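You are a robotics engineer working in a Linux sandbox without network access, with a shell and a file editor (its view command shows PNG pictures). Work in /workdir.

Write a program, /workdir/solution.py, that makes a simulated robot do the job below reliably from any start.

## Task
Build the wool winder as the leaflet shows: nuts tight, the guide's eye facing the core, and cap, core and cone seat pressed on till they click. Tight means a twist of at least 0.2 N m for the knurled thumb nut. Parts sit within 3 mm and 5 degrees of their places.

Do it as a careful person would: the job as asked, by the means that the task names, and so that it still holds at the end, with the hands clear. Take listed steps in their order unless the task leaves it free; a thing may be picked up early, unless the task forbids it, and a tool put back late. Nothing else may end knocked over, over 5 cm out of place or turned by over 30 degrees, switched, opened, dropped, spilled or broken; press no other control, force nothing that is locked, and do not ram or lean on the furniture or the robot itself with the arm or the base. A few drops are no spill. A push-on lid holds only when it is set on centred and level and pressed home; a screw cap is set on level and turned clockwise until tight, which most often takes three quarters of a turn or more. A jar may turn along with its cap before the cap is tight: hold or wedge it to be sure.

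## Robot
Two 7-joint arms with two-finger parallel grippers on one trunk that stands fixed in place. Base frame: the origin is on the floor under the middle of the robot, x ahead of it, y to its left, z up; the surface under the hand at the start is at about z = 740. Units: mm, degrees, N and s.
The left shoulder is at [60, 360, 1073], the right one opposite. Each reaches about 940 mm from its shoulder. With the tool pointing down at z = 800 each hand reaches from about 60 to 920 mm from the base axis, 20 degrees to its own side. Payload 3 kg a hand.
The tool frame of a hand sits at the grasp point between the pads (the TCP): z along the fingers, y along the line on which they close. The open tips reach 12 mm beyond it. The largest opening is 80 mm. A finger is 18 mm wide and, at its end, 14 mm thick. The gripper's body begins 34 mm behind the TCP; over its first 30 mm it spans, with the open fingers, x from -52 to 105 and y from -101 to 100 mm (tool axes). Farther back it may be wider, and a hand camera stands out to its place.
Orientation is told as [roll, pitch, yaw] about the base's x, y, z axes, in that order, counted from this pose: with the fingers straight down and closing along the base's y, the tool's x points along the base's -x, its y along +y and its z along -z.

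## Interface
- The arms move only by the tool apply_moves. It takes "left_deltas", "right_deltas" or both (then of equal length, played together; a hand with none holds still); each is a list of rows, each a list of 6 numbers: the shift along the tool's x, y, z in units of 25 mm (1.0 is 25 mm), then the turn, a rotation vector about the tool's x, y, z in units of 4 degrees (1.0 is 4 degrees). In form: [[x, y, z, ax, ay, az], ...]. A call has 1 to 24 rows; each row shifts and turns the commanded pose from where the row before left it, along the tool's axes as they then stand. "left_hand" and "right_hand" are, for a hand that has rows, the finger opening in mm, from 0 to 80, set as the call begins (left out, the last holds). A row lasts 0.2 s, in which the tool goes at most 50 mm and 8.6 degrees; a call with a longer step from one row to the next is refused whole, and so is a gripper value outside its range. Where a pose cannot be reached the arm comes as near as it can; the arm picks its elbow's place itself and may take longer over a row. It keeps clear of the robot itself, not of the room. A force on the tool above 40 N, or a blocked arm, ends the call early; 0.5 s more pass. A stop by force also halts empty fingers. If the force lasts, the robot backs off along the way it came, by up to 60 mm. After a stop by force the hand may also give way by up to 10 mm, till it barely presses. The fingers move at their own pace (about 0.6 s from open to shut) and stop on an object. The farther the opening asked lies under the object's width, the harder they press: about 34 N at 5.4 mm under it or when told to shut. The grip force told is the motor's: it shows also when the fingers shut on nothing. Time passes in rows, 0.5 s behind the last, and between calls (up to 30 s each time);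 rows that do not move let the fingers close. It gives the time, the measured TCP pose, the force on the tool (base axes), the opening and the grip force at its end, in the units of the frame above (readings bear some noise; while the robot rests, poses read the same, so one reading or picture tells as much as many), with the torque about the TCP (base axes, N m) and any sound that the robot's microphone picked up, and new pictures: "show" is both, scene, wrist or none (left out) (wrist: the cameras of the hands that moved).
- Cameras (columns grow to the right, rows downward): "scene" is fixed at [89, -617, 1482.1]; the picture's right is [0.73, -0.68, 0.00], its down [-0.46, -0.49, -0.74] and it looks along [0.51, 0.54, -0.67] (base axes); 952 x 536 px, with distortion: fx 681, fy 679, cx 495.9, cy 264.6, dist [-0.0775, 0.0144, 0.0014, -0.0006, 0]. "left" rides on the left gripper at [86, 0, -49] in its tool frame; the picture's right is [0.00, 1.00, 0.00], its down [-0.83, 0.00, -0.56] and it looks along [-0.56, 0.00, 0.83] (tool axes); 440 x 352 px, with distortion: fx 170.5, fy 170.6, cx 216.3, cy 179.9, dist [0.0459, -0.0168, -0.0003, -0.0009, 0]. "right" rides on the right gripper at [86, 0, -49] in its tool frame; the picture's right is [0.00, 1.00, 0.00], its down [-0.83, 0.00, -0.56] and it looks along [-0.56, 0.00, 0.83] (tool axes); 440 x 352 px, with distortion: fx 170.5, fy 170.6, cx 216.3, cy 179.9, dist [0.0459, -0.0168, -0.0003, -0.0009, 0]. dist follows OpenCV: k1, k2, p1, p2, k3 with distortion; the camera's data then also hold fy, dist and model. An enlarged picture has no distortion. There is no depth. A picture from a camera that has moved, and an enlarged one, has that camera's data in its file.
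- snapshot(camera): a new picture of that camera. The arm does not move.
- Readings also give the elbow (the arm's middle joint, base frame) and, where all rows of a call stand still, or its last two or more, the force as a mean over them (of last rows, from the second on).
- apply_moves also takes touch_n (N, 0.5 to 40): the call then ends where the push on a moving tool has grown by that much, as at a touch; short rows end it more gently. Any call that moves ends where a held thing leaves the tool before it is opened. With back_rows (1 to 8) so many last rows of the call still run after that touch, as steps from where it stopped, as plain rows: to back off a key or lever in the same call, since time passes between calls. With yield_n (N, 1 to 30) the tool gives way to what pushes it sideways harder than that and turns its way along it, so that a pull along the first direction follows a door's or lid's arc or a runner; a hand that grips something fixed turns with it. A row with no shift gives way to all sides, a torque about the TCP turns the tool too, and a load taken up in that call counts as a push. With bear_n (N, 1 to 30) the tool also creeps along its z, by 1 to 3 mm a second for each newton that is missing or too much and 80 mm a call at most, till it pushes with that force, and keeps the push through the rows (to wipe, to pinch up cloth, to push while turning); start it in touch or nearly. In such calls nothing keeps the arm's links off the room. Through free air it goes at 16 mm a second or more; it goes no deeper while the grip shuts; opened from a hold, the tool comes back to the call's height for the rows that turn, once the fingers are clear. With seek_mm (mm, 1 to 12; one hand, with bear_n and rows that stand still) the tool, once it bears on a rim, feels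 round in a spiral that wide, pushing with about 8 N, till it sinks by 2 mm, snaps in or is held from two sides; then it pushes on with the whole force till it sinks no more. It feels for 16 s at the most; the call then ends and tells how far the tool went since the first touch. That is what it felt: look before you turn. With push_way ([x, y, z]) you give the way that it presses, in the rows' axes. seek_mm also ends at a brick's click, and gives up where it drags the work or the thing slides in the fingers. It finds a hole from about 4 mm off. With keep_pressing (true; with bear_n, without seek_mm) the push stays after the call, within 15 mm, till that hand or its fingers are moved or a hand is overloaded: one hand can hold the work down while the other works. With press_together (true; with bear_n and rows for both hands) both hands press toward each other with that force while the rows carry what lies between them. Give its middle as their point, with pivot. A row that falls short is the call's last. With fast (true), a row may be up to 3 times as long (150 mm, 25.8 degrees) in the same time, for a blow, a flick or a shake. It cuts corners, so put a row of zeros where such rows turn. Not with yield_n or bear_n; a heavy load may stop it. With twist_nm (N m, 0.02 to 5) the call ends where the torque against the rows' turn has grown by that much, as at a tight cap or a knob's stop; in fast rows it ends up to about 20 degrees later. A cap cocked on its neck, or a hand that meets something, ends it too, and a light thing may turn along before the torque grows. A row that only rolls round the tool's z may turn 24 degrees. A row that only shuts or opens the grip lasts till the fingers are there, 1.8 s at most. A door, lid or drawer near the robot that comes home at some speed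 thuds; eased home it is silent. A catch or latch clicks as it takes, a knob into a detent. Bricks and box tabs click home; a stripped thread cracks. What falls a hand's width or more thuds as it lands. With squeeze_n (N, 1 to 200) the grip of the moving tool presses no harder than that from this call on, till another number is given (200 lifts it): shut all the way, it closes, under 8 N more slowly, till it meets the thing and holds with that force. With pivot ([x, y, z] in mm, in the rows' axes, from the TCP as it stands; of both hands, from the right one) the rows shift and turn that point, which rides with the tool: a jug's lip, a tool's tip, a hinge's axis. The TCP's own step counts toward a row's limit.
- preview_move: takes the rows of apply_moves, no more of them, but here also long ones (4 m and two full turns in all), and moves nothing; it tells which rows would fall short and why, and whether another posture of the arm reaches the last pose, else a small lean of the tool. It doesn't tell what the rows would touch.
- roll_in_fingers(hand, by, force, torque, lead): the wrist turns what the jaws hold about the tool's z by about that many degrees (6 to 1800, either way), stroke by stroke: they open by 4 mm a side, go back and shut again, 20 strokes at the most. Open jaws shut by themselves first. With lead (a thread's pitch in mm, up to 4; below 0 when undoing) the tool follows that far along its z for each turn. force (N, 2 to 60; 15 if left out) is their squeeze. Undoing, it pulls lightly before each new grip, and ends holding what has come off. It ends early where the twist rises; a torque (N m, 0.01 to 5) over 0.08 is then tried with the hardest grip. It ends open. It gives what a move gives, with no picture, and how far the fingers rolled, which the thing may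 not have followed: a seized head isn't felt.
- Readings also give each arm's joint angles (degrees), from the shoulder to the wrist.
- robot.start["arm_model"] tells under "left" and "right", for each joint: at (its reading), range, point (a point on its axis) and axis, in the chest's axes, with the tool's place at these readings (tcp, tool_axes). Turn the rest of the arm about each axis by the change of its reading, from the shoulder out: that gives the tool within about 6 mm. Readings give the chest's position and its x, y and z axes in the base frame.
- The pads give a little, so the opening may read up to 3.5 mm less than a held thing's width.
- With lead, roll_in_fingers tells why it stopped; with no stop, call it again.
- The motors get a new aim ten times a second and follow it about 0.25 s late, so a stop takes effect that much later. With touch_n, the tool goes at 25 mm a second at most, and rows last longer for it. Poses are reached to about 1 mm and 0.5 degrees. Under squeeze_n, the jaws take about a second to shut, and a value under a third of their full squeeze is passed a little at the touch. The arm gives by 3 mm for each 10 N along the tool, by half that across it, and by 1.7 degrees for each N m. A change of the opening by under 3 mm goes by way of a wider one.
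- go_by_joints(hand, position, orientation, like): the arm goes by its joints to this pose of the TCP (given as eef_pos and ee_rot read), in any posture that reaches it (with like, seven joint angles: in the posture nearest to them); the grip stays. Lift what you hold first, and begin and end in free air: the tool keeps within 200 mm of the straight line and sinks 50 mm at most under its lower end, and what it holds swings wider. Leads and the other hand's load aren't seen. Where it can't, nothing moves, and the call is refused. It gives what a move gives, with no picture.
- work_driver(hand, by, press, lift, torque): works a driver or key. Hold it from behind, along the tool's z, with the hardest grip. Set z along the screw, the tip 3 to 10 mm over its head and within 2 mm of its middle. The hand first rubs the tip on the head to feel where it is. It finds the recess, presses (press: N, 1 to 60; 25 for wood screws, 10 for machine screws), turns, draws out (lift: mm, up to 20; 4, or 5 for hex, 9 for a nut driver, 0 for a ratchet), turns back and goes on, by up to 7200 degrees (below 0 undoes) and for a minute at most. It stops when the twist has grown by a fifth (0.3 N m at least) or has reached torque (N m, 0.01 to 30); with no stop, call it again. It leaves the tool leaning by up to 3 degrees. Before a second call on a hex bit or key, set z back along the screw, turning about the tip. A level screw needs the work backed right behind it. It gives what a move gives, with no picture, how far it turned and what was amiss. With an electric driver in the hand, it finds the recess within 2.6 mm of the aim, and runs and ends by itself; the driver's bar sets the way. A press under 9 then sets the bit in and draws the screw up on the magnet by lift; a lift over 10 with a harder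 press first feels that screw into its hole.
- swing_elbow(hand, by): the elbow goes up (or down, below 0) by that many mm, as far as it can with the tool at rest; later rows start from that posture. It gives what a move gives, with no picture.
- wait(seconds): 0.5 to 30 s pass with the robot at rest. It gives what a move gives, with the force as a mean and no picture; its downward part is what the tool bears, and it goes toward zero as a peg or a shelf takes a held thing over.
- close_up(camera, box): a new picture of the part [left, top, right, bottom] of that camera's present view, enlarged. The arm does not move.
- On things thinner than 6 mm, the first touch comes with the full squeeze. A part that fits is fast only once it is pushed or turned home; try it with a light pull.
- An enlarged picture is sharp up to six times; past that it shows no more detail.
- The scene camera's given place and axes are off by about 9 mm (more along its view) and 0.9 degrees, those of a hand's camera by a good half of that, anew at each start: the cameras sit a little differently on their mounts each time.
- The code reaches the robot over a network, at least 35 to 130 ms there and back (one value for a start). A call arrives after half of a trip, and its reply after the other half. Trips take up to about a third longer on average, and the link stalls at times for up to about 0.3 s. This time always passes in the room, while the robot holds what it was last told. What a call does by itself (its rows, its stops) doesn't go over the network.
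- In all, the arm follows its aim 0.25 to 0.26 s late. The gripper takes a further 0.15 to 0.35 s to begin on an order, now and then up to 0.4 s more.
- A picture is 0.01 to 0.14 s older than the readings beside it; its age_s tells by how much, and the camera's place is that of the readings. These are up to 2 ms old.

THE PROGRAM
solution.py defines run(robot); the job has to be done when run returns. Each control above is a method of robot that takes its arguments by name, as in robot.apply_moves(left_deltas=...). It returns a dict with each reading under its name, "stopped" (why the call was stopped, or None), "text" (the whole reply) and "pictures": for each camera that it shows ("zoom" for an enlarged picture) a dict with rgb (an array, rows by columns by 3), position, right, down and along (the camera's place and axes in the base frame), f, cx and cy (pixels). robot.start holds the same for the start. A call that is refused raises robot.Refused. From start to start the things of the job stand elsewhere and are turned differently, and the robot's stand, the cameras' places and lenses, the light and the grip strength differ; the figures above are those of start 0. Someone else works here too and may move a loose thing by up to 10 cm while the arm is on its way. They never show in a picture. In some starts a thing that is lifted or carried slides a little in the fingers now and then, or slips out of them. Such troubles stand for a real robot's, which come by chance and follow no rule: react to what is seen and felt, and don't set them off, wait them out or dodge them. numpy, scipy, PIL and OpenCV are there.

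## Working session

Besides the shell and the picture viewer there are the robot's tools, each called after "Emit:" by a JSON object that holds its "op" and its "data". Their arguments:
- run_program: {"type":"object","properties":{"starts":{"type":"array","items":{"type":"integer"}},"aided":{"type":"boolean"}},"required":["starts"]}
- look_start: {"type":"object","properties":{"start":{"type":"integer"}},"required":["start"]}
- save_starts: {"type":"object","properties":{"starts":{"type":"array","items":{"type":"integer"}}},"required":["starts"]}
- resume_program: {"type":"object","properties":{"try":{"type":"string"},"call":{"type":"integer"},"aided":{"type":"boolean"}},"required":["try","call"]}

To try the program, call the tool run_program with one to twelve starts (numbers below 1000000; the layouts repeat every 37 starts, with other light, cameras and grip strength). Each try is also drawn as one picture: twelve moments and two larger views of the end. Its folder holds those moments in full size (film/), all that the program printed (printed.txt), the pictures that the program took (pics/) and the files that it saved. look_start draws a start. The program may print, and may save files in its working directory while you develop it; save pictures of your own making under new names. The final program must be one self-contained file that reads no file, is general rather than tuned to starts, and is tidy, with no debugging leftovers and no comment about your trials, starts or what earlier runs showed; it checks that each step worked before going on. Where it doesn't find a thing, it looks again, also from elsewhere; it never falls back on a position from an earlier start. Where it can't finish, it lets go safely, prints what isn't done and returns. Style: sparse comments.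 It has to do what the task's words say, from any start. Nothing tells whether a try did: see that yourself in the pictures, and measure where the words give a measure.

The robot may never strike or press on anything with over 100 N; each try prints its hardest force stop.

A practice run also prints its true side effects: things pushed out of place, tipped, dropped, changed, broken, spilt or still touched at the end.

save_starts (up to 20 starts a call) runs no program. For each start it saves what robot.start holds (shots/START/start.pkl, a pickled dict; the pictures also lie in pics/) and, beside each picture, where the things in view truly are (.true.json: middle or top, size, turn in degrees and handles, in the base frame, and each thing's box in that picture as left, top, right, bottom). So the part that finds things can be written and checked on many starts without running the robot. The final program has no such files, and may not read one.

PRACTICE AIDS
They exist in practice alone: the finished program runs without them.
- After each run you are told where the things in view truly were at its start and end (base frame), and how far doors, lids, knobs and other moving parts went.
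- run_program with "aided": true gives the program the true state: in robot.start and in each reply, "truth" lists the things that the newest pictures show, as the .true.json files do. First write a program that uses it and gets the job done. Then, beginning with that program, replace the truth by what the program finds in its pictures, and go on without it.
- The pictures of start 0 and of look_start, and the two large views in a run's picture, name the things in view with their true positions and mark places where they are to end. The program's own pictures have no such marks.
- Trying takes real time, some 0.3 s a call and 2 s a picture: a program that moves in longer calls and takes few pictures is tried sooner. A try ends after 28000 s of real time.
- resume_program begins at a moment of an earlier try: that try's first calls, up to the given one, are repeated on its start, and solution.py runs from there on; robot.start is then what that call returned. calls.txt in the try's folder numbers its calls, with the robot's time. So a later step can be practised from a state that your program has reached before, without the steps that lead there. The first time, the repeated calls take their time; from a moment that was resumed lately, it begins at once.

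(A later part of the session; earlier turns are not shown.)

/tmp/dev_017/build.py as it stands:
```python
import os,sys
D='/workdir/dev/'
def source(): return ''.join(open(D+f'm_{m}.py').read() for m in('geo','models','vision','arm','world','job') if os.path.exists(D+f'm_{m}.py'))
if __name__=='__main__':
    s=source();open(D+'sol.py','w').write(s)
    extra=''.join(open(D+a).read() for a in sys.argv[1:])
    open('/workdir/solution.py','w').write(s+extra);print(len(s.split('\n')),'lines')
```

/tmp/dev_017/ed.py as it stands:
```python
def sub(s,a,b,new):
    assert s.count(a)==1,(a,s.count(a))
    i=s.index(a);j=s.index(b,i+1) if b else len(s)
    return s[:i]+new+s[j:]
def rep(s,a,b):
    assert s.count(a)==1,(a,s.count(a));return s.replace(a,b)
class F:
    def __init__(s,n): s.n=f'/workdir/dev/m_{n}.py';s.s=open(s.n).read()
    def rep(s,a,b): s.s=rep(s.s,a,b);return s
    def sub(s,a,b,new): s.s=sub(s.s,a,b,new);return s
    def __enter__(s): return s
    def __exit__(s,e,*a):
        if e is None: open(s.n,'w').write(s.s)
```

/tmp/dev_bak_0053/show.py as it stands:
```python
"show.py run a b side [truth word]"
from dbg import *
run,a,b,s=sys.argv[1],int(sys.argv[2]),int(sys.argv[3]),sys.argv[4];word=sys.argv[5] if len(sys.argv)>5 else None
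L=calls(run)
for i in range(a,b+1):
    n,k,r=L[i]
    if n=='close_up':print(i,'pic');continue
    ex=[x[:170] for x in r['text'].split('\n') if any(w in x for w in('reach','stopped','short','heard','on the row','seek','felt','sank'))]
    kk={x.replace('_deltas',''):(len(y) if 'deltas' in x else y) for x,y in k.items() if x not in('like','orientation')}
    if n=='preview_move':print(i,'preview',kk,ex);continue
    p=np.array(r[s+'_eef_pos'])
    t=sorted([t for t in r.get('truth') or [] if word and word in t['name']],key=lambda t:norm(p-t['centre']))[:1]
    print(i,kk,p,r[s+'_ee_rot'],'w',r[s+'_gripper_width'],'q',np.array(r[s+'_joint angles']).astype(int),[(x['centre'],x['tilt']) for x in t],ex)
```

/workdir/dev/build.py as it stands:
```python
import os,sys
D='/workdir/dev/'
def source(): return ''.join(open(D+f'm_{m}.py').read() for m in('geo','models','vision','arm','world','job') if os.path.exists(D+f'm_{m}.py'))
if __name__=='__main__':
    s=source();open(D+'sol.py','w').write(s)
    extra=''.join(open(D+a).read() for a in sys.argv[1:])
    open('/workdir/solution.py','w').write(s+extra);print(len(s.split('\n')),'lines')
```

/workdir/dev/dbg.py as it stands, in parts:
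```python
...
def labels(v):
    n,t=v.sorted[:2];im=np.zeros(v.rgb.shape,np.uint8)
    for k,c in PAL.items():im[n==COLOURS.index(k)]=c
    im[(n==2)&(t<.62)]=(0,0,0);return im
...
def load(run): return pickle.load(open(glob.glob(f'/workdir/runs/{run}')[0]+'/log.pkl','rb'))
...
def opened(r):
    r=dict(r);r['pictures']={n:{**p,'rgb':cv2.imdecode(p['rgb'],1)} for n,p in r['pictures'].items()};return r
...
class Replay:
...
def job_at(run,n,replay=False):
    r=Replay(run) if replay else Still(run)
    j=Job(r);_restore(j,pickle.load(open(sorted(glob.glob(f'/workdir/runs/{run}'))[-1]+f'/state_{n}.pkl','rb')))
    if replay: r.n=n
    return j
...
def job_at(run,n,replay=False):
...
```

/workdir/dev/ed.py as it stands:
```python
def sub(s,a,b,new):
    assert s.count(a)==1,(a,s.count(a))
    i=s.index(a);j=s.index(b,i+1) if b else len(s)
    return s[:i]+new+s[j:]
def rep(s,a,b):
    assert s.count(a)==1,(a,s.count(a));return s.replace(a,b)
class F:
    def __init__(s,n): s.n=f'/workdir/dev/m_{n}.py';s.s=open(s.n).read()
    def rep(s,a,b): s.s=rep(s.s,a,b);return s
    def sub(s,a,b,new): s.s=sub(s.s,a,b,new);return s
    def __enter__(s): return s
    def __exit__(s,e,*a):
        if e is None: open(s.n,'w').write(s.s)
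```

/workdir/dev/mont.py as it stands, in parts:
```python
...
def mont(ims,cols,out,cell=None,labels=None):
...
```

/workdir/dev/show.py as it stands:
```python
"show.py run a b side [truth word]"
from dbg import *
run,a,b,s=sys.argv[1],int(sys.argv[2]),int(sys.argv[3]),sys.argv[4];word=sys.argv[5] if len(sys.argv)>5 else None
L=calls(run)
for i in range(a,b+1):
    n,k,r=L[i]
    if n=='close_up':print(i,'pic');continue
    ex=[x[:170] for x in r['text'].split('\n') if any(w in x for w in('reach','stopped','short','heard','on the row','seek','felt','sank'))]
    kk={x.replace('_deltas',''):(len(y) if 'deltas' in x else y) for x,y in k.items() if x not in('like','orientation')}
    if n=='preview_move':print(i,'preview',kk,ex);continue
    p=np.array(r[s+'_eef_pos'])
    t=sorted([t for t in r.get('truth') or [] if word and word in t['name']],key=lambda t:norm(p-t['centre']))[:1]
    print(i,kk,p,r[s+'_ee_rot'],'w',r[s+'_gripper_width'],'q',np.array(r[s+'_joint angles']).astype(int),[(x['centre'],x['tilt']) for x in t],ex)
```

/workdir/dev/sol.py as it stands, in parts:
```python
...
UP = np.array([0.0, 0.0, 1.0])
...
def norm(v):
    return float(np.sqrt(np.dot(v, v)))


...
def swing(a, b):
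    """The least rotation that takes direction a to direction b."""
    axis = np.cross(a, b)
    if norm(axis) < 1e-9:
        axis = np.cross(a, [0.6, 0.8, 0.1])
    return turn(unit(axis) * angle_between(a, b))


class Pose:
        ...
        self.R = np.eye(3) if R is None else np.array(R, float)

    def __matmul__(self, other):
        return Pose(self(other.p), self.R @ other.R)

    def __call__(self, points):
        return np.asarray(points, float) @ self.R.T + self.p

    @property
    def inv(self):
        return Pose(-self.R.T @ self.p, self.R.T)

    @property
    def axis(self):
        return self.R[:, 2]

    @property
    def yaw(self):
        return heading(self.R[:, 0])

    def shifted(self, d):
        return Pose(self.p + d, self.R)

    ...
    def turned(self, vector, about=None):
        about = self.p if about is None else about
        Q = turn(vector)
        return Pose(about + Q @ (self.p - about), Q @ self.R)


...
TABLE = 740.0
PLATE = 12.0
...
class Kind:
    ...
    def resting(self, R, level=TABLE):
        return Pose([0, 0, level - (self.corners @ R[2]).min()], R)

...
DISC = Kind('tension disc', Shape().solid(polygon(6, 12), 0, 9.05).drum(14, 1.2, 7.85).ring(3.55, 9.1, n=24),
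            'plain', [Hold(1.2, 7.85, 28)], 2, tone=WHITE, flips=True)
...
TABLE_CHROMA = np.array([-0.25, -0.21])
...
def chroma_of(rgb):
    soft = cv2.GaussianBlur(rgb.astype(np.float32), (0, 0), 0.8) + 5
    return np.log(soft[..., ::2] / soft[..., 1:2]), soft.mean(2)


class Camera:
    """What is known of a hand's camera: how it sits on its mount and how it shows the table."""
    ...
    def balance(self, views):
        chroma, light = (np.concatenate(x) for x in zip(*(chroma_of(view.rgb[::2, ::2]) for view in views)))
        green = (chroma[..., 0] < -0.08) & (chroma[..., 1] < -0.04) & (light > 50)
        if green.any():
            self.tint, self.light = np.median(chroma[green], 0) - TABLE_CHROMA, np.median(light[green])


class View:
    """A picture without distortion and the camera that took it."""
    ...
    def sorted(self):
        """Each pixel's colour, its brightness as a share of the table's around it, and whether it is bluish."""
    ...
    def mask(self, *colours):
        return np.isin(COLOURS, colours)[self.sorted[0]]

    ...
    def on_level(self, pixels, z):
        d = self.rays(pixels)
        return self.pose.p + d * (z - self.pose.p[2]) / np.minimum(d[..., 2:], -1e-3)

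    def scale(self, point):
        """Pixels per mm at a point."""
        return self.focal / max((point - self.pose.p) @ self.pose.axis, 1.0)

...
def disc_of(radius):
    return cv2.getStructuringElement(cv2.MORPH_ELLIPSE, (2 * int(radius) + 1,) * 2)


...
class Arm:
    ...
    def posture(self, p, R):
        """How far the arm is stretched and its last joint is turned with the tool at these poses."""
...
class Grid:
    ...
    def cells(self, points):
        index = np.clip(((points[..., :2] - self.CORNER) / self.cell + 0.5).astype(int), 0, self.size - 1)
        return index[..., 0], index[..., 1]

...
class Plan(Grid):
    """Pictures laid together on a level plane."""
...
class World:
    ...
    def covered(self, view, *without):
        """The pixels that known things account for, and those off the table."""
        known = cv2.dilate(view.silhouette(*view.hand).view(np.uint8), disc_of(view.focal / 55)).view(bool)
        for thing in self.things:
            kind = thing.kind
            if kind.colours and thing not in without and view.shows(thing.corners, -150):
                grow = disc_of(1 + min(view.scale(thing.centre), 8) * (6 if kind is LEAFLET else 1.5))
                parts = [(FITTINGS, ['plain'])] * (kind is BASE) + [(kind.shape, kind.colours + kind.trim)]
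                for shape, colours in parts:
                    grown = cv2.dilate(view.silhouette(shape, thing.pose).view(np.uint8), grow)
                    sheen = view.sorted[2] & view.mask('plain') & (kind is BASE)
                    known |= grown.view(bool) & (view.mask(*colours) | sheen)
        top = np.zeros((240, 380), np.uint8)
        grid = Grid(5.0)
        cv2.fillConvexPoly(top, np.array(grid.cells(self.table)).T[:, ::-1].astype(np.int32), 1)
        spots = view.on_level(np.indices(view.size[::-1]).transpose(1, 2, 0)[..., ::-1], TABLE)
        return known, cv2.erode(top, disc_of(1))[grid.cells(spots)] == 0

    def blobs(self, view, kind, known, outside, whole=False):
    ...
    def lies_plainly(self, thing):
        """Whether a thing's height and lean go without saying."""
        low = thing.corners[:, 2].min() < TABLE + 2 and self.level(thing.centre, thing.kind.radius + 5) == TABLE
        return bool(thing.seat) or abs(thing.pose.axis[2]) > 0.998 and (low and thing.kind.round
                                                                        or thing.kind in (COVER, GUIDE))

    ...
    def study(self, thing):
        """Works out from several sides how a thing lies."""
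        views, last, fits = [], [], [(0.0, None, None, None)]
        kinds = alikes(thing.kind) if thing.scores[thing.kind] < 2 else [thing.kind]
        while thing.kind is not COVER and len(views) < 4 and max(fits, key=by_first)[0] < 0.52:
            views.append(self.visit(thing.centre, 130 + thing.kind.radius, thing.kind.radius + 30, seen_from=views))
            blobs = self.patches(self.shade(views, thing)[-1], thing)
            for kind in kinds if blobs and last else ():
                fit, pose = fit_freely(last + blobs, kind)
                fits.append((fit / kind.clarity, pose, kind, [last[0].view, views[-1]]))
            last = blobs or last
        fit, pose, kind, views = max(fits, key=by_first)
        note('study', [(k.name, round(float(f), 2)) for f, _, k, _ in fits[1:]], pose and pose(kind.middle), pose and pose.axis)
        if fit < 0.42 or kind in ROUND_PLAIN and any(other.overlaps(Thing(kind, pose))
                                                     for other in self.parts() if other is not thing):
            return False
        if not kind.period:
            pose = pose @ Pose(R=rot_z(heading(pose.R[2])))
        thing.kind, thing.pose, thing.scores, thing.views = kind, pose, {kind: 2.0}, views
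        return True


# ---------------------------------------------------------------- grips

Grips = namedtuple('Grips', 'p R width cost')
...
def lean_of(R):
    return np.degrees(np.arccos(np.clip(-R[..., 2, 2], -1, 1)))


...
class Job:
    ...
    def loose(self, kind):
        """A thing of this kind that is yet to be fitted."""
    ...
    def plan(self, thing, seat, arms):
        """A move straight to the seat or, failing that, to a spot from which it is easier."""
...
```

View /workdir/runs/030_start151/film.png

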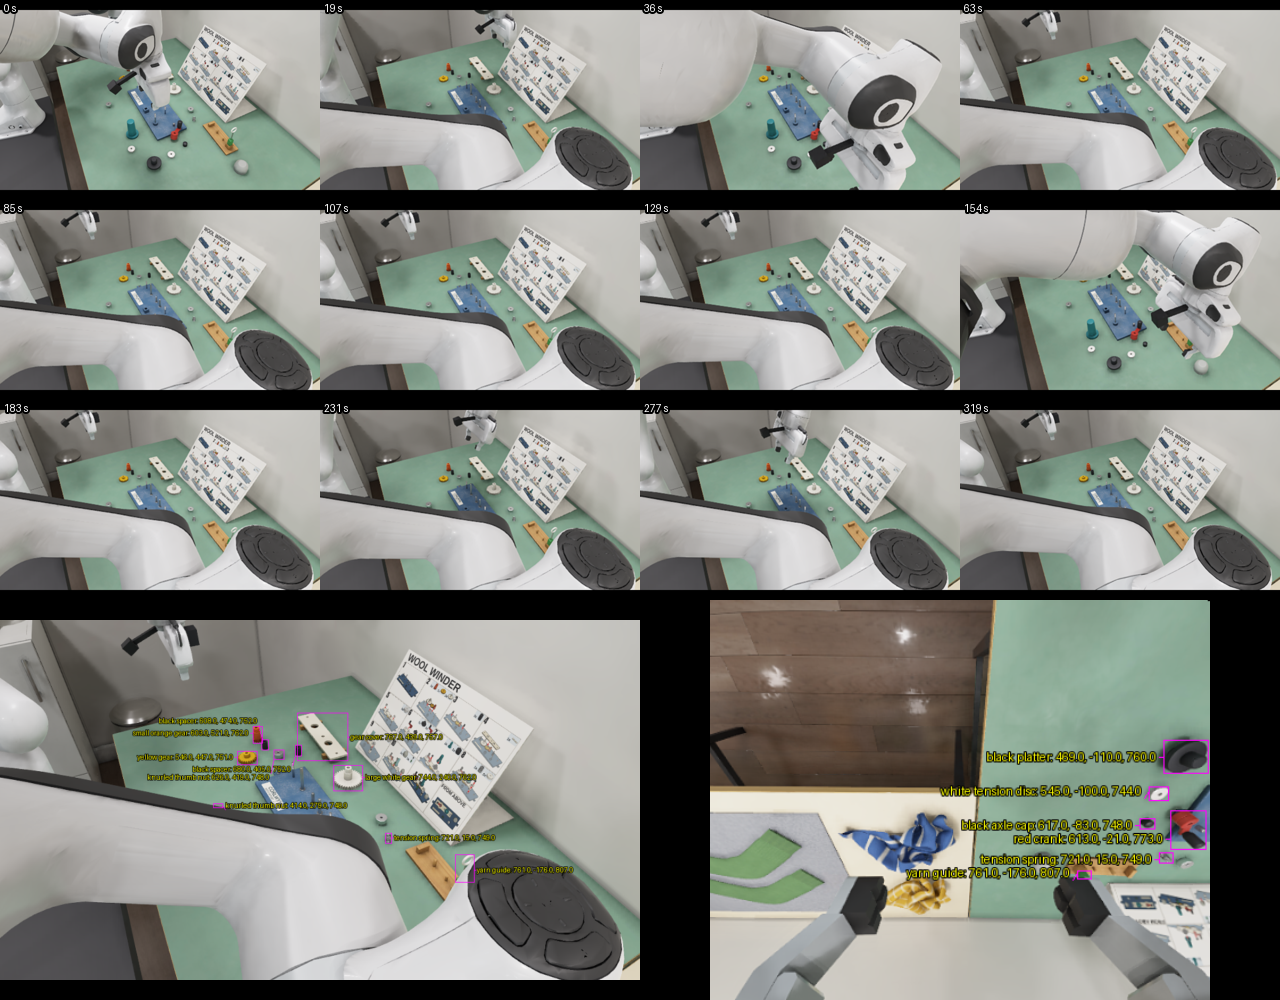

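```bash
cd /workdir/dev; export OMP_NUM_THREADS=1 OPENBLAS_NUM_THREADS=1; sed -n 40,80p dbg.py; cat mont.py; cat t_survey.py | head -40
```

```text
            r=s.L[s.n][2];s.clock=r.get('clock',s.clock);return opened(r)
        return call
NAMES={'large white gear':WHITE_GEAR,'yellow gear':YELLOW_GEAR,'small orange gear':ORANGE_GEAR,'black spacer':SPACER,'gear cover':COVER,'red crank':CRANK,'black platter':PLATTER,'yarn guide':GUIDE,'white tension disc':DISC,'tension spring':SPRING,'black axle cap':CAP,'teal core':CORE,'knurled thumb nut':NUT}
def truths(L):
    out=[]
    for n,k,r in L:
        for t in r.get('truth') or []:
            kind=NAMES.get(t['name'],CONE if 'cone' in t['name'] else None)
            if kind and not any(k is kind and norm(c-t['centre'])<3 for k,c,_ in out): out.append((kind,np.array(t['centre']),t))
    return out
def compare(w,L):
    T=truths(L);bad=[];err=[]
    for kind,c,t in T:
        x=min(w.parts(),key=lambda x:norm(x.centre-c));d=norm(x.centre-c)
        if x.kind is not kind: bad.append(f'{kind.name} as {x.kind.name}'+str({k.name[:9]:round(float(v),2) for k,v in x.scores.items()}))
        if d>(7 if kind is CRANK else 3.5): bad.append(f'{kind.name}{c} off {d:.0f}')
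        elif kind is not CRANK: err.append(d)
    print(len(T),'true',len(w.parts()),'found; mean err %.2f max %.2f'%(np.mean(err),np.max(err)),'min score',np.round(min(t.scores[t.kind] or 9 for t in w.parts()),2),bad)

import sol
_h=open('/workdir/dev/hook.py').read();exec(_h[_h.index('_KINDS = '):_h.index('def _saving')])
sol.note=lambda *a:print(*[round(float(w),2) if isinstance(w,(float,np.floating)) else w for w in a])
class Still:
    class Refused(Exception):pass
    "answers previews only"
    def __init__(s,run): s.start=opened(calls(run)[0][2])
    def preview_move(s,**k): return {'text':''}
def job_at(run,n,replay=False):
    r=Replay(run) if replay else Still(run)
    j=Job(r);_restore(j,pickle.load(open(sorted(glob.glob(f'/workdir/runs/{run}'))[-1]+f'/state_{n}.pkl','rb')))
    if replay: r.n=n
    return j
_job_at=job_at
def job_at(run,n,replay=False):
    j=_job_at(run,n,replay)
    if not replay:
        for a in j.world.arms:
            def play(rows,opening=None,a=a,**k):
                for row in np.array(rows): a.aim=a.aim@Pose(row[:3]*25,turn(row[3:]*4))
                a.pose=a.aim
                if a.load:a.load.pose=a.pose@a.grip
import sys,pickle,cv2,numpy as np
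def mont(ims,cols,out,cell=None,labels=None):
    if cell is None: cell=(max(i.shape[1] for i in ims),max(i.shape[0] for i in ims))
    W,H=cell;rows=(len(ims)+cols-1)//cols
    M=np.zeros((rows*H,cols*W,3),np.uint8)
    for k,im in enumerate(ims):
        if im.ndim==2: im=np.dstack([im]*3)
        s=min(W/im.shape[1],H/im.shape[0])
        if abs(s-1)>1e-3: im=cv2.resize(im,(min(W,int(im.shape[1]*s)),min(H,int(im.shape[0]*s))),interpolation=cv2.INTER_AREA if s<1 else cv2.INTER_CUBIC)
        y,x=k//cols*H,k%cols*W;M[y:y+im.shape[0],x:x+im.shape[1]]=im
        if labels: cv2.putText(M,str(labels[k]),(x+3,y+14),0,.5,(0,255,255),1)
    cv2.imwrite(out,M)
if __name__=='__main__':
    L=pickle.load(open(sys.argv[1],'rb'))
    a,b=(int(sys.argv[2]),int(sys.argv[3])) if len(sys.argv)>3 else (0,len(L))
    L=L[a:b]
    for e in L: print(e['tag'],e['pic']['rgb'].shape,e['pic']['f'],e.get('box'))
    mont([e['pic']['rgb'][...,::-1] for e in L],int(sys.argv[4]) if len(sys.argv)>4 else 4,'/tmp/a.png',(476,380),[f"{a+i} {e['tag']}" for i,e in enumerate(L)])


def run(robot):
    w = World(robot)
    w.survey()
```

```bash
cd /workdir/dev; export OMP_NUM_THREADS=1 OPENBLAS_NUM_THREADS=1; cat > ov.py <<'E'
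from dbg import *
def overview(run):
    r=Replay(run);sol.ROBOT=r;j=Job(r);w=j.world
    return w,w.overview(0)
if __name__=='__main__':
    w,V=overview(sys.argv[1])
    for a in w.arms: print(a.camera.tint,a.camera.light)
    mont([v.rgb[...,::-1] for v in V]+[labels(v) for v in V],4,'/tmp/a.png',(380,304))
    P=Plan(V,PLATE,lambda v:v.mask('blue'));cv2.imwrite('/tmp/b.png',P.share*255)
E
python ov.py 030_start151
```

```text
[-0.13  0.08] 87.9905
[0.09 0.1 ] 167.71492[ WARN:0@1.029] global loadsave.cpp:1063 imwrite_ Unsupported depth image for selected encoder is fallbacked to CV_8U.
```

View /tmp/a.png

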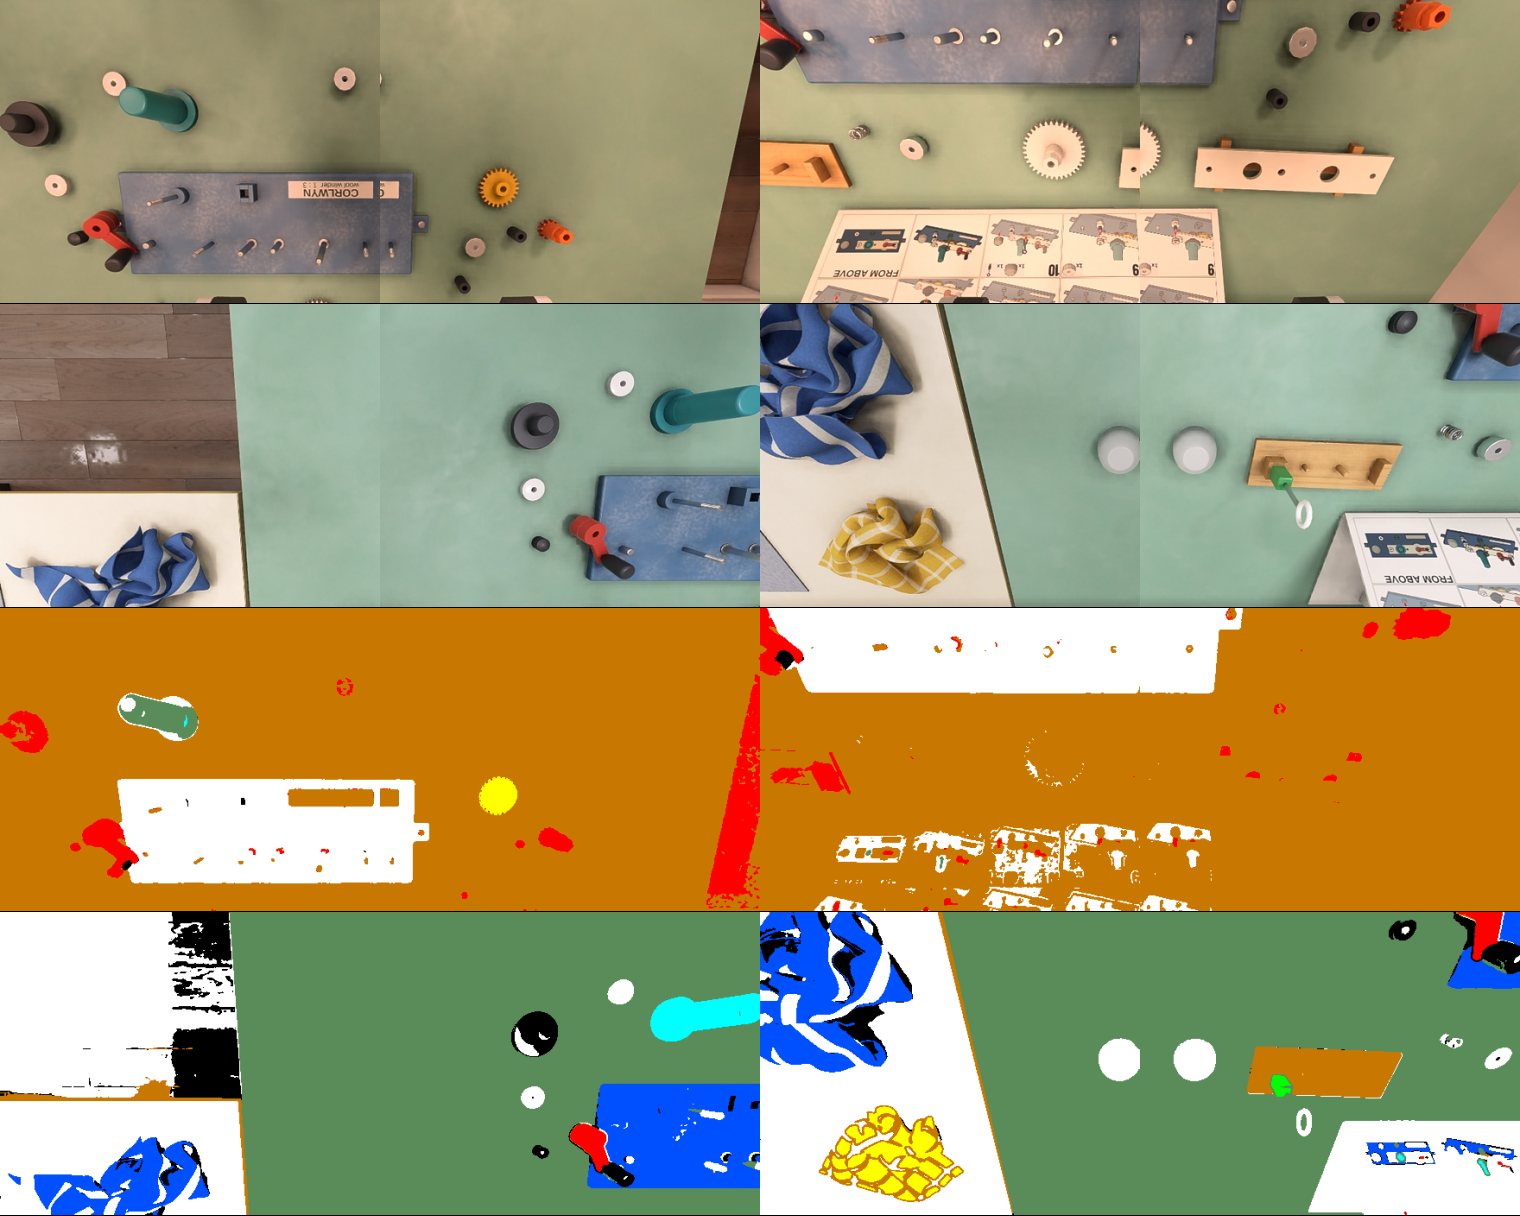

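```bash
cd /workdir/dev; export OMP_NUM_THREADS=1 OPENBLAS_NUM_THREADS=1; sed -n 150,200p /workdir/runs/030_start25/notes.txt | cut -c1-190; sed -n 148,170p /workdir/runs/030_start62/notes.txt | cut -c1-190; ls /workdir/runs/030_start62/state_3*; ls /workdir/shots | tr '\n' ' '
```

```text
[357 594s]   shut 27.0 error [-0.61  0.85  0.84] force [ 0.  -1.4 -0.3]
[359 597s]   load (0.73 0.67) [-0.05  0.38 -0.49] [ 0.01 -0.24 -0.  ]
[359 597s]   base shift True [-0.26  0.59  0.  ]
[361 600s]   lowered 26.07 force [ 0.5 -0.9 -0.2] off [-0.27  0.48]
[362 606s]   sought -5.43 force [-0.4 -1.3  2.3] off [ 0.13 -0.63] clock: 606.1
[365 608s]   verify tension disc 0.86 [ 0.09 -0.36  0.75] turn -0.0
[365 608s] == fit tension disc
[369 618s] examine yarn guide ((yarn guide 0.68)) [ 0.24  4.39 -0.01]
[369 618s] grasp right yarn guide tcp in part [  0.   0. 113.] lean 0.0 roll (611.33 3.79) q7 12.7
[373 623s]   shut 4.5 error [-0.14 -0.48  0.51] force [ 0.6 -0.3 -0.2]
[375 628s]   load (0.76 0.67) [ 0.14  0.44 -0.46] [-0.42 -0.68 -0.13]
[377 630s] set down yarn guide [ 420.13 -120.33  798.86]
[384 639s] examine tension disc ((thumb nut 0.98) (tension disc 0.94)) [ 1.25  0.1  -0.09]
[388 647s] study ((thumb nut 0.22) (tension disc 0.95)) [ 882.26 -200.68  744.35] [-0.01 -0.01  1.  ]
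[388 647s] TROUBLE Trouble('the tension disc could not be taken') ((left [ 429.9  478.9 1030. ] None) (right [ 828.5 -182.4  844.9] None))
[388 647s] search tension disc 0
[390 658s] == fit tension disc
[395 665s] examine tension disc ((thumb nut 0.97) (tension disc 0.94)) [ 0.66 -0.97 -0.09]
[399 675s] study ((thumb nut 0.25) (tension disc 0.96)) [ 882.12 -200.98  744.41] [-0.   -0.01  1.  ]
[399 675s] TROUBLE Trouble('the tension disc could not be taken') ((left [ 429.9  478.9 1030. ] None) (right [ 864.5 -200.1  858. ] None))
[400 686s] search tension disc 0
[402 687s] == fit tension disc
[406 690s] examine tension disc ((thumb nut 0.96) (tension disc 0.96)) [ 0.11 -0.23 -0.1 ]
[410 698s] study ((thumb nut 0.19) (tension disc 0.95)) [ 882.52 -200.52  744.18] [-0.01 -0.    1.  ]
[410 698s] TROUBLE Trouble('the tension disc could not be taken') ((left [ 429.9  478.9 1030. ] None) (right [ 828.9 -182.   844.5] None))
[410 698s] search tension disc 0
[412 708s] == fit tension disc
[417 716s] examine tension disc ((thumb nut 0.97) (tension disc 0.92)) [ 0.48 -0.52 -0.09]
[421 724s] study ((thumb nut 0.19) (tension disc 0.95)) [ 882.25 -200.7   744.4 ] [-0.   -0.01  1.  ]
[421 724s] TROUBLE Trouble('the tension disc could not be taken') ((left [ 429.9  478.9 1030. ] None) (right [ 828.  -181.3  844.5] None))
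[421 724s] search tension disc 0
[423 734s] == fit tension disc
[428 741s] examine tension disc ((thumb nut 0.98) (tension disc 0.93)) [ 0.81 -0.64 -0.09]
[432 749s] study ((thumb nut 0.24) (tension disc 0.95)) [ 882.23 -200.53  744.57] [-0.01 -0.    1.  ]
[437 758s] examine tension disc ((tension disc 0.39)) [-0.04 -0.06  0.01]
[439 758s] grasp right tension disc tcp in part [ 0.   0.  16.2] lean 40.27 roll (672.58 -202.35) q7 -148.9
[442 763s]   shut 26.8 error [-0.53 -0.85 -0.56] force [ 0.6  0.6 -0.3]
[445 771s]   load (0.91 0.65) [ 0.65  0.72 -0.73] [ 0.49 -0.32  0.41]
[449 774s] set down tension disc [440.63 -39.89 745.38]
[452 782s] == fit tension disc
[454 786s] examine tension disc ((tension disc 0.96)) [-0.02  0.5   0.11]
[454 786s] grasp right tension disc tcp in part [ 0.   0.  14.2] lean 0.0 roll (424.6 -4.89) q7 3.8
[457 790s]   shut 27.0 error [ 0.4  -0.21 -1.01] force [-0.5 -0.4 -0.5]
[459 792s]   load (0.66 0.59) [ 0.02  0.3  -0.93] [-0.01 -0.55 -0.  ]
[459 792s]   base shift True [-0.13  0.48  0.  ]
[459 792s]   verify tension disc 0.92 [-0.03 -0.52  1.01] turn -0.0
[461 797s]   lowered 0.96 force [ 0.2  0.2 -0.1] off [ 0.22 -0.24]
[464 799s]   verify tension disc 0.83 [ 0.09 -0.03  0.49] turn -0.0
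[464 799s] == fit tension spring
[466 803s] examine tension spring ((spacer 0.19) (axle cap 0.31) (tension spring 0.52)) [ 3.22  0.1  -0.07]
[466 803s] grasp right tension spring tcp in part [-0. -0. 16.] lean 8.0 roll (685.79 -10.21) q7 -9.7
[339 589s]   sought -3.72 force [ 1.2 -0.9  0.4] off [-0.79  0.9 ] clock: 589.1
[342 592s]   verify tension disc 0.89 [-0.99  0.59  0.22] turn -0.0
[342 592s] == fit tension disc
[346 602s] examine yarn guide ((yarn guide 0.75)) [-0.41  0.43 -0.  ]
[346 602s] grasp right yarn guide tcp in part [  0.   0. 113.] lean 0.0 roll (610.04 5.32) q7 13.4
[349 607s]   shut 4.4 error [-2.02  0.06  0.03] force [ 0.  -0.2 -0.1]
[351 611s]   load (0.78 0.73) [ 0.08  0.33 -0.04] [-0.01 -0.46 -0.24]
[355 615s] set down yarn guide [ 420.22 -119.3   798.49]
[362 625s] examine tension disc ((thumb nut 0.99) (tension disc 0.97)) [ 0.6   0.37 -0.05]
[366 634s] study ((thumb nut 0.0) (tension disc 0.91)) [ 882.05 -200.19  743.26] [-0.01 -0.01  1.  ]
[366 634s] TROUBLE Trouble('the tension disc could not be taken') ((left [ 430.2  480.6 1032.2] None) (right [ 798.8 -132.   885.4] None))
[366 634s] search tension disc 0
[368 643s] == fit tension disc
[373 652s] examine tension disc ((thumb nut 0.98) (tension disc 0.96)) [ 1.33 -0.92 -0.06]
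[377 661s] study ((thumb nut 0.02) (tension disc 0.9)) [ 881.72 -200.71  743.57] [-0.   -0.01  1.  ]
[377 661s] TROUBLE Trouble('the tension disc could not be taken') ((left [ 430.2  480.6 1032.2] None) (right [ 798.  -130.1  884.8] None))
[377 661s] search tension disc 0
[379 672s] == fit tension disc
[384 681s] examine tension disc ((thumb nut 0.98) (tension disc 0.95)) [ 2.03 -1.01 -0.07]
[388 691s] study ((thumb nut 0.21) (tension disc 0.97)) [ 881.45 -201.09  744.25] [-0.   -0.01  1.  ]
[388 691s] drag tension disc right [ 881.45 -201.09  748.8 ] [-45.   0.   0.]
[393 709s] TROUBLE Trouble('the tension disc could not be taken') ((left [ 430.2  480.6 1032.2] None) (right [ 815.2 -204.3  791.1] None))
[394 710s] search tension disc 0
/workdir/runs/030_start62/state_311.pkl
/workdir/runs/030_start62/state_325.pkl
/workdir/runs/030_start62/state_342.pkl
/workdir/runs/030_start62/state_35.pkl
/workdir/runs/030_start62/state_366.pkl
/workdir/runs/030_start62/state_368.pkl
/workdir/runs/030_start62/state_377.pkl
/workdir/runs/030_start62/state_379.pkl
/workdir/runs/030_start62/state_393.pkl
/workdir/runs/030_start62/state_396.pkl
0 1 10 11 12 13 14 15 16 17 18 19 2 3 4 5 6 7 8 9 
```

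Emit:
{"op": "save_starts", "data": {"starts": [370,371,372,373,374,375,376,377,378,379,380,381,382,383,384,385,386,387,388,389]}}

```text
shots/370: start.pkl, pics/000_scene.true.json, pics/000_right.true.json, pics/000_left.true.json
shots/371: start.pkl, pics/000_scene.true.json, pics/000_right.true.json, pics/000_left.true.json
shots/372: start.pkl, pics/000_scene.true.json, pics/000_right.true.json, pics/000_left.true.json
shots/373: start.pkl, pics/000_scene.true.json, pics/000_right.true.json, pics/000_left.true.json
shots/374: start.pkl, pics/000_scene.true.json, pics/000_right.true.json, pics/000_left.true.json
shots/375: start.pkl, pics/000_scene.true.json, pics/000_right.true.json, pics/000_left.true.json
shots/376: start.pkl, pics/000_scene.true.json, pics/000_right.true.json, pics/000_left.true.json
shots/377: start.pkl, pics/000_scene.true.json, pics/000_right.true.json, pics/000_left.true.json
shots/378: start.pkl, pics/000_scene.true.json, pics/000_right.true.json, pics/000_left.true.json
shots/379: start.pkl, pics/000_scene.true.json, pics/000_right.true.json, pics/000_left.true.json
shots/380: start.pkl, pics/000_scene.true.json, pics/000_right.true.json, pics/000_left.true.json
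shots/381: start.pkl, pics/000_scene.true.json, pics/000_right.true.json, pics/000_left.true.json
shots/382: start.pkl, pics/000_scene.true.json, pics/000_right.true.json, pics/000_left.true.json
shots/383: start.pkl, pics/000_scene.true.json, pics/000_right.true.json, pics/000_left.true.json
shots/384: start.pkl, pics/000_scene.true.json, pics/000_right.true.json, pics/000_left.true.json
shots/385: start.pkl, pics/000_scene.true.json, pics/000_right.true.json, pics/000_left.true.json
shots/386: start.pkl, pics/000_scene.true.json, pics/000_right.true.json, pics/000_left.true.json
shots/387: start.pkl, pics/000_scene.true.json, pics/000_right.true.json, pics/000_left.true.json
shots/388: start.pkl, pics/000_scene.true.json, pics/000_right.true.json, pics/000_left.true.json
shots/389: start.pkl, pics/000_scene.true.json, pics/000_right.true.json, pics/000_left.true.json
```

Emit:
{"op": "save_starts", "data": {"starts": [407,408,409,410,411,412,413,414,415,416,417,418,419,420,421,422,423,424,425,426]}}

```text
shots/407: start.pkl, pics/000_scene.true.json, pics/000_right.true.json, pics/000_left.true.json
shots/408: start.pkl, pics/000_scene.true.json, pics/000_right.true.json, pics/000_left.true.json
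shots/409: start.pkl, pics/000_scene.true.json, pics/000_right.true.json, pics/000_left.true.json
shots/410: start.pkl, pics/000_scene.true.json, pics/000_right.true.json, pics/000_left.true.json
shots/411: start.pkl, pics/000_scene.true.json, pics/000_right.true.json, pics/000_left.true.json
shots/412: start.pkl, pics/000_scene.true.json, pics/000_right.true.json, pics/000_left.true.json
shots/413: start.pkl, pics/000_scene.true.json, pics/000_right.true.json, pics/000_left.true.json
shots/414: start.pkl, pics/000_scene.true.json, pics/000_right.true.json, pics/000_left.true.json
shots/415: start.pkl, pics/000_scene.true.json, pics/000_right.true.json, pics/000_left.true.json
shots/416: start.pkl, pics/000_scene.true.json, pics/000_right.true.json, pics/000_left.true.json
shots/417: start.pkl, pics/000_scene.true.json, pics/000_right.true.json, pics/000_left.true.json
shots/418: start.pkl, pics/000_scene.true.json, pics/000_right.true.json, pics/000_left.true.json
shots/419: start.pkl, pics/000_scene.true.json, pics/000_right.true.json, pics/000_left.true.json
shots/420: start.pkl, pics/000_scene.true.json, pics/000_right.true.json, pics/000_left.true.json
shots/421: start.pkl, pics/000_scene.true.json, pics/000_right.true.json, pics/000_left.true.json
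shots/422: start.pkl, pics/000_scene.true.json, pics/000_right.true.json, pics/000_left.true.json
shots/423: start.pkl, pics/000_scene.true.json, pics/000_right.true.json, pics/000_left.true.json
shots/424: start.pkl, pics/000_scene.true.json, pics/000_right.true.json, pics/000_left.true.json
shots/425: start.pkl, pics/000_scene.true.json, pics/000_right.true.json, pics/000_left.true.json
shots/426: start.pkl, pics/000_scene.true.json, pics/000_right.true.json, pics/000_left.true.json
```

Emit:
{"op": "save_starts", "data": {"starts": [390,391,392,393,394,395,396,427,428,429,430,431,432,433,464,465,466,467,468,469]}}

```text
shots/390: start.pkl, pics/000_scene.true.json, pics/000_right.true.json, pics/000_left.true.json
shots/391: start.pkl, pics/000_scene.true.json, pics/000_right.true.json, pics/000_left.true.json
shots/392: start.pkl, pics/000_scene.true.json, pics/000_right.true.json, pics/000_left.true.json
shots/393: start.pkl, pics/000_scene.true.json, pics/000_right.true.json, pics/000_left.true.json
shots/394: start.pkl, pics/000_scene.true.json, pics/000_right.true.json, pics/000_left.true.json
shots/395: start.pkl, pics/000_scene.true.json, pics/000_right.true.json, pics/000_left.true.json
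shots/396: start.pkl, pics/000_scene.true.json, pics/000_right.true.json, pics/000_left.true.json
shots/427: start.pkl, pics/000_scene.true.json, pics/000_right.true.json, pics/000_left.true.json
shots/428: start.pkl, pics/000_scene.true.json, pics/000_right.true.json, pics/000_left.true.json
shots/429: start.pkl, pics/000_scene.true.json, pics/000_right.true.json, pics/000_left.true.json
shots/430: start.pkl, pics/000_scene.true.json, pics/000_right.true.json, pics/000_left.true.json
shots/431: start.pkl, pics/000_scene.true.json, pics/000_right.true.json, pics/000_left.true.json
shots/432: start.pkl, pics/000_scene.true.json, pics/000_right.true.json, pics/000_left.true.json
shots/433: start.pkl, pics/000_scene.true.json, pics/000_right.true.json, pics/000_left.true.json
shots/464: start.pkl, pics/000_scene.true.json, pics/000_right.true.json, pics/000_left.true.json
shots/465: start.pkl, pics/000_scene.true.json, pics/000_right.true.json, pics/000_left.true.json
shots/466: start.pkl, pics/000_scene.true.json, pics/000_right.true.json, pics/000_left.true.json
shots/467: start.pkl, pics/000_scene.true.json, pics/000_right.true.json, pics/000_left.true.json
shots/468: start.pkl, pics/000_scene.true.json, pics/000_right.true.json, pics/000_left.true.json
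shots/469: start.pkl, pics/000_scene.true.json, pics/000_right.true.json, pics/000_left.true.json
```

```bash
cd /workdir/dev; export OMP_NUM_THREADS=1 OPENBLAS_NUM_THREADS=1; cat > tplan.py <<'E'
from dbg import *
j=job_at('030_start62',368);w=j.world
seat=next(s for s in j.seats if not s.done)
t=j.loose(DISC);print(t.centre,t.pose.axis,t.scores,[(o.kind.name,o.centre) for o in w.things if norm(o.centre-t.centre)<250])
t.kind=DISC
P0=t.pose
for dx,dz,tilt in itertools.product((0,-2,2),(0,-0.3,-1),(0,0.7)):
    t.pose=P0.shifted((dx,0,dz)).turned(np.array([tilt,0,0]),t.centre)
    t0=time.time();m=j.plan(t,seat,w.arms)
    if m:
        tool=t.pose@m.grip.inv
        print(dx,dz,tilt,m.arm.side,m.grip.inv.p,lean_of(tool.R),tool.axis,m.arm.posture(tool.p,tool.R),bool(m.seat),bool(m.then),round(time.time()-t0,1))
    else: print(dx,dz,tilt,None,round(time.time()-t0,1))
E
python tplan.py; sed -n 385,395p ../runs/030_start62/calls.txt; python show.py 030_start62 389 394 right | cut -c1-250
```

```text
[ 880.94 -199.87  744.52] [-0.  0.  1.] {<sol.Kind object at 0x7f732906e7b0>: np.float64(1.0500788889142783), <sol.Kind object at 0x7f73289d0050>: np.float64(1.1638958179296124)} [('rack', array([ 756.  , -236.94,  753.97])), ('thumb nut', array([ 737.7 , -108.85,  748.1 ])), ('tension spring', array([ 843.12, -281.22,  748.8 ])), ('tension disc', array([ 880.94, -199.87,  744.52]))]
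0 0 0 right [-0.   0.  16.2] 39.999999192431595 [ 0.62  0.17 -0.77] (np.float64(671.332689142072), np.float64(-189.67284273053633)) False False 0.4
0 0 0.7 None 5.2
0 -0.3 0 right [-0.   0.  16.2] 39.999999192431595 [ 0.62  0.17 -0.77] (np.float64(671.4285186924361), np.float64(-189.6782418942321)) False False 0.4
0 -0.3 0.7 None 5.6
0 -1 0 None 5.7
0 -1 0.7 None 5.3
-2 0 0 right [-0.   0.  16.2] 39.999999192431595 [ 0.62  0.17 -0.77] (np.float64(669.4714977990842), np.float64(-189.62907364565774)) False False 0.4
-2 0 0.7 None 5.2
-2 -0.3 0 right [-0.   0.  16.2] 39.999999192431595 [ 0.62  0.17 -0.77] (np.float64(669.5675961452251), np.float64(-189.63447288213467)) False False 0.4
-2 -0.3 0.7 None 5.4
-2 -1 0 None 5.5
-2 -1 0.7 None 5.4
2 0 0 right [-0.   0.  16.2] 39.999999192431595 [ 0.62  0.17 -0.77] (np.float64(673.1946464692436), np.float64(-189.71622023774574)) False False 0.4
2 0 0.7 None 5.2
2 -0.3 0 right [-0.   0.  16.2] 39.999999192431595 [ 0.62  0.17 -0.77] (np.float64(673.2902086047582), np.float64(-189.72161910757399)) False False 0.3
2 -0.3 0.7 None 5.1
2 -1 0 None 5.2
2 -1 0.7 None 5.0
385 685.8 s apply_moves
386 686.0 s close_up
387 690.9 s apply_moves
388 691.0 s close_up
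389 701.9 s apply_moves
390 703.1 s apply_moves
391 705.6 s apply_moves
392 708.0 s apply_moves
393 709.2 s apply_moves
394 710.5 s apply_moves
395 712.6 s apply_moves
389 {'right': 2, 'right_hand': 0.0} [ 857.2 -203.5  804.4] [-0.2, 23.7, -164.7] w 0.0 q [ -14   67   36   70  -51   31 -159] [] []
390 {'right': 3} [ 870.  -201.4  774.3] [-0.2, 23.6, -164.6] w 0.0 q [ -11   73   35   62  -50   32 -162] [] []
391 {'right': 9, 'touch_n': 4} [ 875.6 -199.9  763.9] [-0.1, 23.6, -164.6] w 0.0 q [ -10   76   35   59  -50   33 -163] [] ["stopped in row 9 (right hand): the force on the tool changed by as much as was asked; the commanded pose now lies on the row'
392 {'right': 9, 'bear_n': 6, 'push_way': [-0.40034903255689497, 0.0015993538653569644, 0.9163613338623424]} [ 833.1 -201.   754.9] [-0.1, 24.3, -164.7] w 0.0 q [ -13   68   31   75  -54   24 -154] [] []
393 {'right': 3} [ 815.2 -204.3  791.1] [-0.1, 23.7, -164.7] w 0.0 q [ -16   61   32   83  -54   24 -152] [] []
394 {'right': 3} [ 796.6 -210.5  830.9] [0.0, 23.6, -164.7] w 0.0 q [ -19   53   34   91  -53   24 -151] [] []
```

```bash
cd /workdir/dev; export OMP_NUM_THREADS=1 OPENBLAS_NUM_THREADS=1; grep -n "rivals\|effort != 1" m_world.py | cut -c1-160; cat > casts.py <<'E'
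from dbg import *
import os
rows=[]
def stats(name,start):
    for side in ('left','right'):
        p=start['pictures'][side];v=View(p,Camera(),None)
        chroma,light=chroma_of(v.rgb)
        spots=v.on_level(np.indices(v.size[::-1]).transpose(1,2,0)[...,::-1],TABLE)
        m=(abs(spots[...,0]-560)<200)&(abs(spots[...,1])<330)
        c=np.median(chroma[m],0);m&=np.linalg.norm(chroma-c,axis=-1)<0.12
        c=np.median(chroma[m],0)
        g=v.rgb.astype(np.float32).mean(2);hp=g-cv2.GaussianBlur(g,(0,0),1.5)
        inner=cv2.erode(m.astype(np.uint8),disc_of(4))>0
        gr=cv2.magnitude(cv2.Sobel(g,-1,1,0),cv2.Sobel(g,-1,0,1));gs=cv2.GaussianBlur(g,(0,0),1.5);gr2=cv2.magnitude(cv2.Sobel(gs,-1,1,0),cv2.Sobel(gs,-1,0,1))
        top=gr2>np.percentile(gr2,98)
        rows.append((name,side,*(c-TABLE_CHROMA),np.median(light[m]),hp[inner].std(),gr[top].mean()/gr2[top].mean(),(v.rgb.max(2)>=254).mean()))
for d in sorted(os.listdir('/workdir/shots'),key=int):
    stats(int(d),pickle.load(open(f'/workdir/shots/{d}/start.pkl','rb')))
seen={r[0] for r in rows}
for d in sorted(glob.glob('/workdir/runs/0[23]*/log.pkl')):
    n=int(d.split('start')[1].split('/')[0])
    if n in seen: continue
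    try: stats(n,opened(pickle.load(open(d,'rb'))[2]));seen.add(n)
    except Exception as e: pass
A=np.array([r[2:] for r in rows]);print(len(rows))
for k,nm in enumerate(('r','b','light','grain','sharp','clipped')):
    o=A[:,k].argsort();print(nm,np.percentile(A[:,k],[0,5,50,95,100]).round(3))
    print('   low',[(rows[i][0],rows[i][1][0],round(float(A[i,k]),2)) for i in o[:6]]);print('   high',[(rows[i][0],rows[i][1][0],round(float(A[i,k]),2)) for i in o[::-1][:6]])
E
python casts.py
```

```text
563:                    clear = not tumbled or self.lies_plainly(thing) and thing.scores[thing.kind] > 0.9 and effort != 1
640:        rivals = [other for value, _, other in fits if value / other.clarity > fit / kind.clarity - 0.14]
641:        if fit < 0.38 * kind.clarity or len(rivals) > 1 or norm((pose.p - thing.pose.p)[:2]) > 5 and kind.round:
276
r [-0.03  0.01  0.07  0.12  0.3 ]
   low [(411, 'r', -0.03), (87, 'l', -0.03), (55, 'l', -0.02), (469, 'l', -0.01), (407, 'l', -0.0), (77, 'r', -0.0)]
   high [(151, 'l', 0.3), (387, 'r', 0.17), (90, 'r', 0.16), (125, 'r', 0.16), (424, 'l', 0.15), (24, 'l', 0.15)]
b [-0.06 -0.01  0.05  0.11  0.14]
   low [(427, 'l', -0.06), (410, 'r', -0.06), (151, 'l', -0.05), (18, 'r', -0.04), (63, 'l', -0.03), (90, 'r', -0.03)]
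   high [(87, 'l', 0.14), (390, 'r', 0.13), (22, 'l', 0.13), (383, 'r', 0.13), (414, 'l', 0.13), (376, 'l', 0.12)]
light [111.14 124.59 147.45 175.87 233.68]
   low [(18, 'r', 111.14), (57, 'r', 111.54), (430, 'l', 112.33), (465, 'r', 117.69), (2, 'r', 117.85), (13, 'r', 118.58)]
   high [(48, 'l', 233.68), (429, 'l', 206.81), (396, 'l', 201.15), (418, 'l', 199.55), (378, 'l', 189.91), (118, 'r', 183.68)]
grain [0.76 0.82 1.05 1.46 1.92]
   low [(8, 'l', 0.76), (50, 'l', 0.77), (383, 'l', 0.78), (372, 'r', 0.78), (387, 'r', 0.78), (57, 'r', 0.78)]
   high [(118, 'r', 1.92), (432, 'r', 1.84), (60, 'r', 1.83), (421, 'l', 1.64), (12, 'r', 1.61), (412, 'l', 1.57)]
sharp [1.41 1.49 1.69 1.89 1.98]
   low [(467, 'r', 1.41), (394, 'r', 1.42), (50, 'l', 1.44), (422, 'l', 1.45), (161, 'l', 1.46), (373, 'l', 1.46)]
   high [(381, 'r', 1.98), (371, 'l', 1.98), (116, 'l', 1.97), (392, 'r', 1.97), (38, 'l', 1.95), (12, 'l', 1.94)]
clipped [0.   0.   0.   0.04 0.22]
   low [(24, 'l', 0.0), (24, 'r', 0.0), (0, 'l', 0.0), (25, 'r', 0.0), (26, 'l', 0.0), (26, 'r', 0.0)]
   high [(48, 'l', 0.22), (118, 'r', 0.09), (409, 'r', 0.09), (114, 'l', 0.06), (388, 'l', 0.06), (396, 'l', 0.06)]
```

```bash
cd /workdir/dev; export OMP_NUM_THREADS=1 OPENBLAS_NUM_THREADS=1; cat > tbal.py <<'E'
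from ov import *
import multiprocessing as mp
def f(run):
    try:
        w,V=overview(run);return run,[(*a.camera.tint,a.camera.light) for a in w.arms]
    except BaseException as e: return run,None
if __name__=='__main__':
    sol.note=lambda *a:None
    runs=[d.split('/')[-2] for d in sorted(glob.glob('/workdir/runs/0[23][089]*/log.pkl'))]
    R=dict(mp.Pool(4).map(f,runs));pickle.dump(R,open(sys.argv[1],'wb'));print(len(R))
E
nproc; python tbal.py /tmp/bal0.pkl; python - <<'E'
from ed import F
with F('vision') as f:
    f.rep("""        chroma, light = (np.concatenate(x) for x in zip(*(chroma_of(view.rgb[::2, ::2]) for view in views)))
        green = (chroma[..., 0] < -0.08) & (chroma[..., 1] < -0.04) & (light > 50)
        if green.any():
            self.tint, self.light = np.median(chroma[green], 0) - TABLE_CHROMA, np.median(light[green])
""","""        \"\"\"Takes the commonest colour right in front of the robot for the table's.\"\"\"
        chroma, light = (np.concatenate(x) for x in zip(*(chroma_of(view.rgb) for view in views)))
        table = (abs(np.concatenate([view.spots for view in views])[..., :2] - (580, 0)) < (220, 380)).all(-1)
        for _ in range(2):
            table = np.linalg.norm(chroma - np.median(chroma[table], 0), axis=-1) < 0.13
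        self.tint, self.light = np.median(chroma[table], 0) - TABLE_CHROMA, np.median(light[table])
""")
    f.rep("""    def scale(self, point):
""","""    @property
    def spots(self):
        \"\"\"Where each pixel's ray meets the table's plane.\"\"\"
        return self.on_level(np.indices(self.size[::-1]).transpose(1, 2, 0)[..., ::-1], TABLE)

    def scale(self, point):
""")
with F('world') as f:
    f.rep("""        spots = view.on_level(np.indices(view.size[::-1]).transpose(1, 2, 0)[..., ::-1], TABLE)
        return known, cv2.erode(top, disc_of(1))[grid.cells(spots)] == 0
""","""        return known, cv2.erode(top, disc_of(1))[grid.cells(view.spots)] == 0
""")
    f.rep("""        thing.kind, thing.pose, thing.scores, thing.views = kind, pose, {kind: 2.0}, views
        return True
""","""        thing.kind, thing.pose, thing.scores, thing.views = kind, pose, {kind: 2.0}, views
        if kind.round and self.lies_plainly(thing):
            level = kind.resting(swing(pose.axis, UP * np.sign(pose.axis[2])) @ pose.R)
            thing.pose, thing.views = level.shifted((thing.centre - level(kind.middle)) * [1, 1, 0]), []
        return True
""")
E
python build.py hook.py; python tbal.py /tmp/bal1.pkl; python - <<'E'
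import pickle,numpy as np
np.set_printoptions(precision=3,suppress=True,linewidth=170)
a,b=(pickle.load(open(f'/tmp/bal{i}.pkl','rb')) for i in (0,1))
d={k:np.array(b[k])-np.array(a[k]) for k in a if a[k] and b[k]}
print(len(d))
for k in sorted(d,key=lambda k:-abs(d[k][:,:2]).max())[:5]: print(k,d[k].ravel())
E
python ov.py 030_start151
```

```text
1
36
2432 lines
36
36
030_start151 [ 0.416 -0.147 55.839 -0.     0.     0.029]
028_start125 [-0.    -0.    -0.381  0.003  0.002  1.287]
029_start152 [-0.001 -0.    -0.226 -0.    -0.    -0.017]
030_start63 [-0.    -0.001  0.098 -0.    -0.     0.256]
029_start20 [-0.    -0.001  0.028  0.    -0.     0.035]
[ 0.29 -0.07] 143.82993
[0.09 0.1 ] 167.74417[ WARN:0@0.979] global loadsave.cpp:1063 imwrite_ Unsupported depth image for selected encoder is fallbacked to CV_8U.
```

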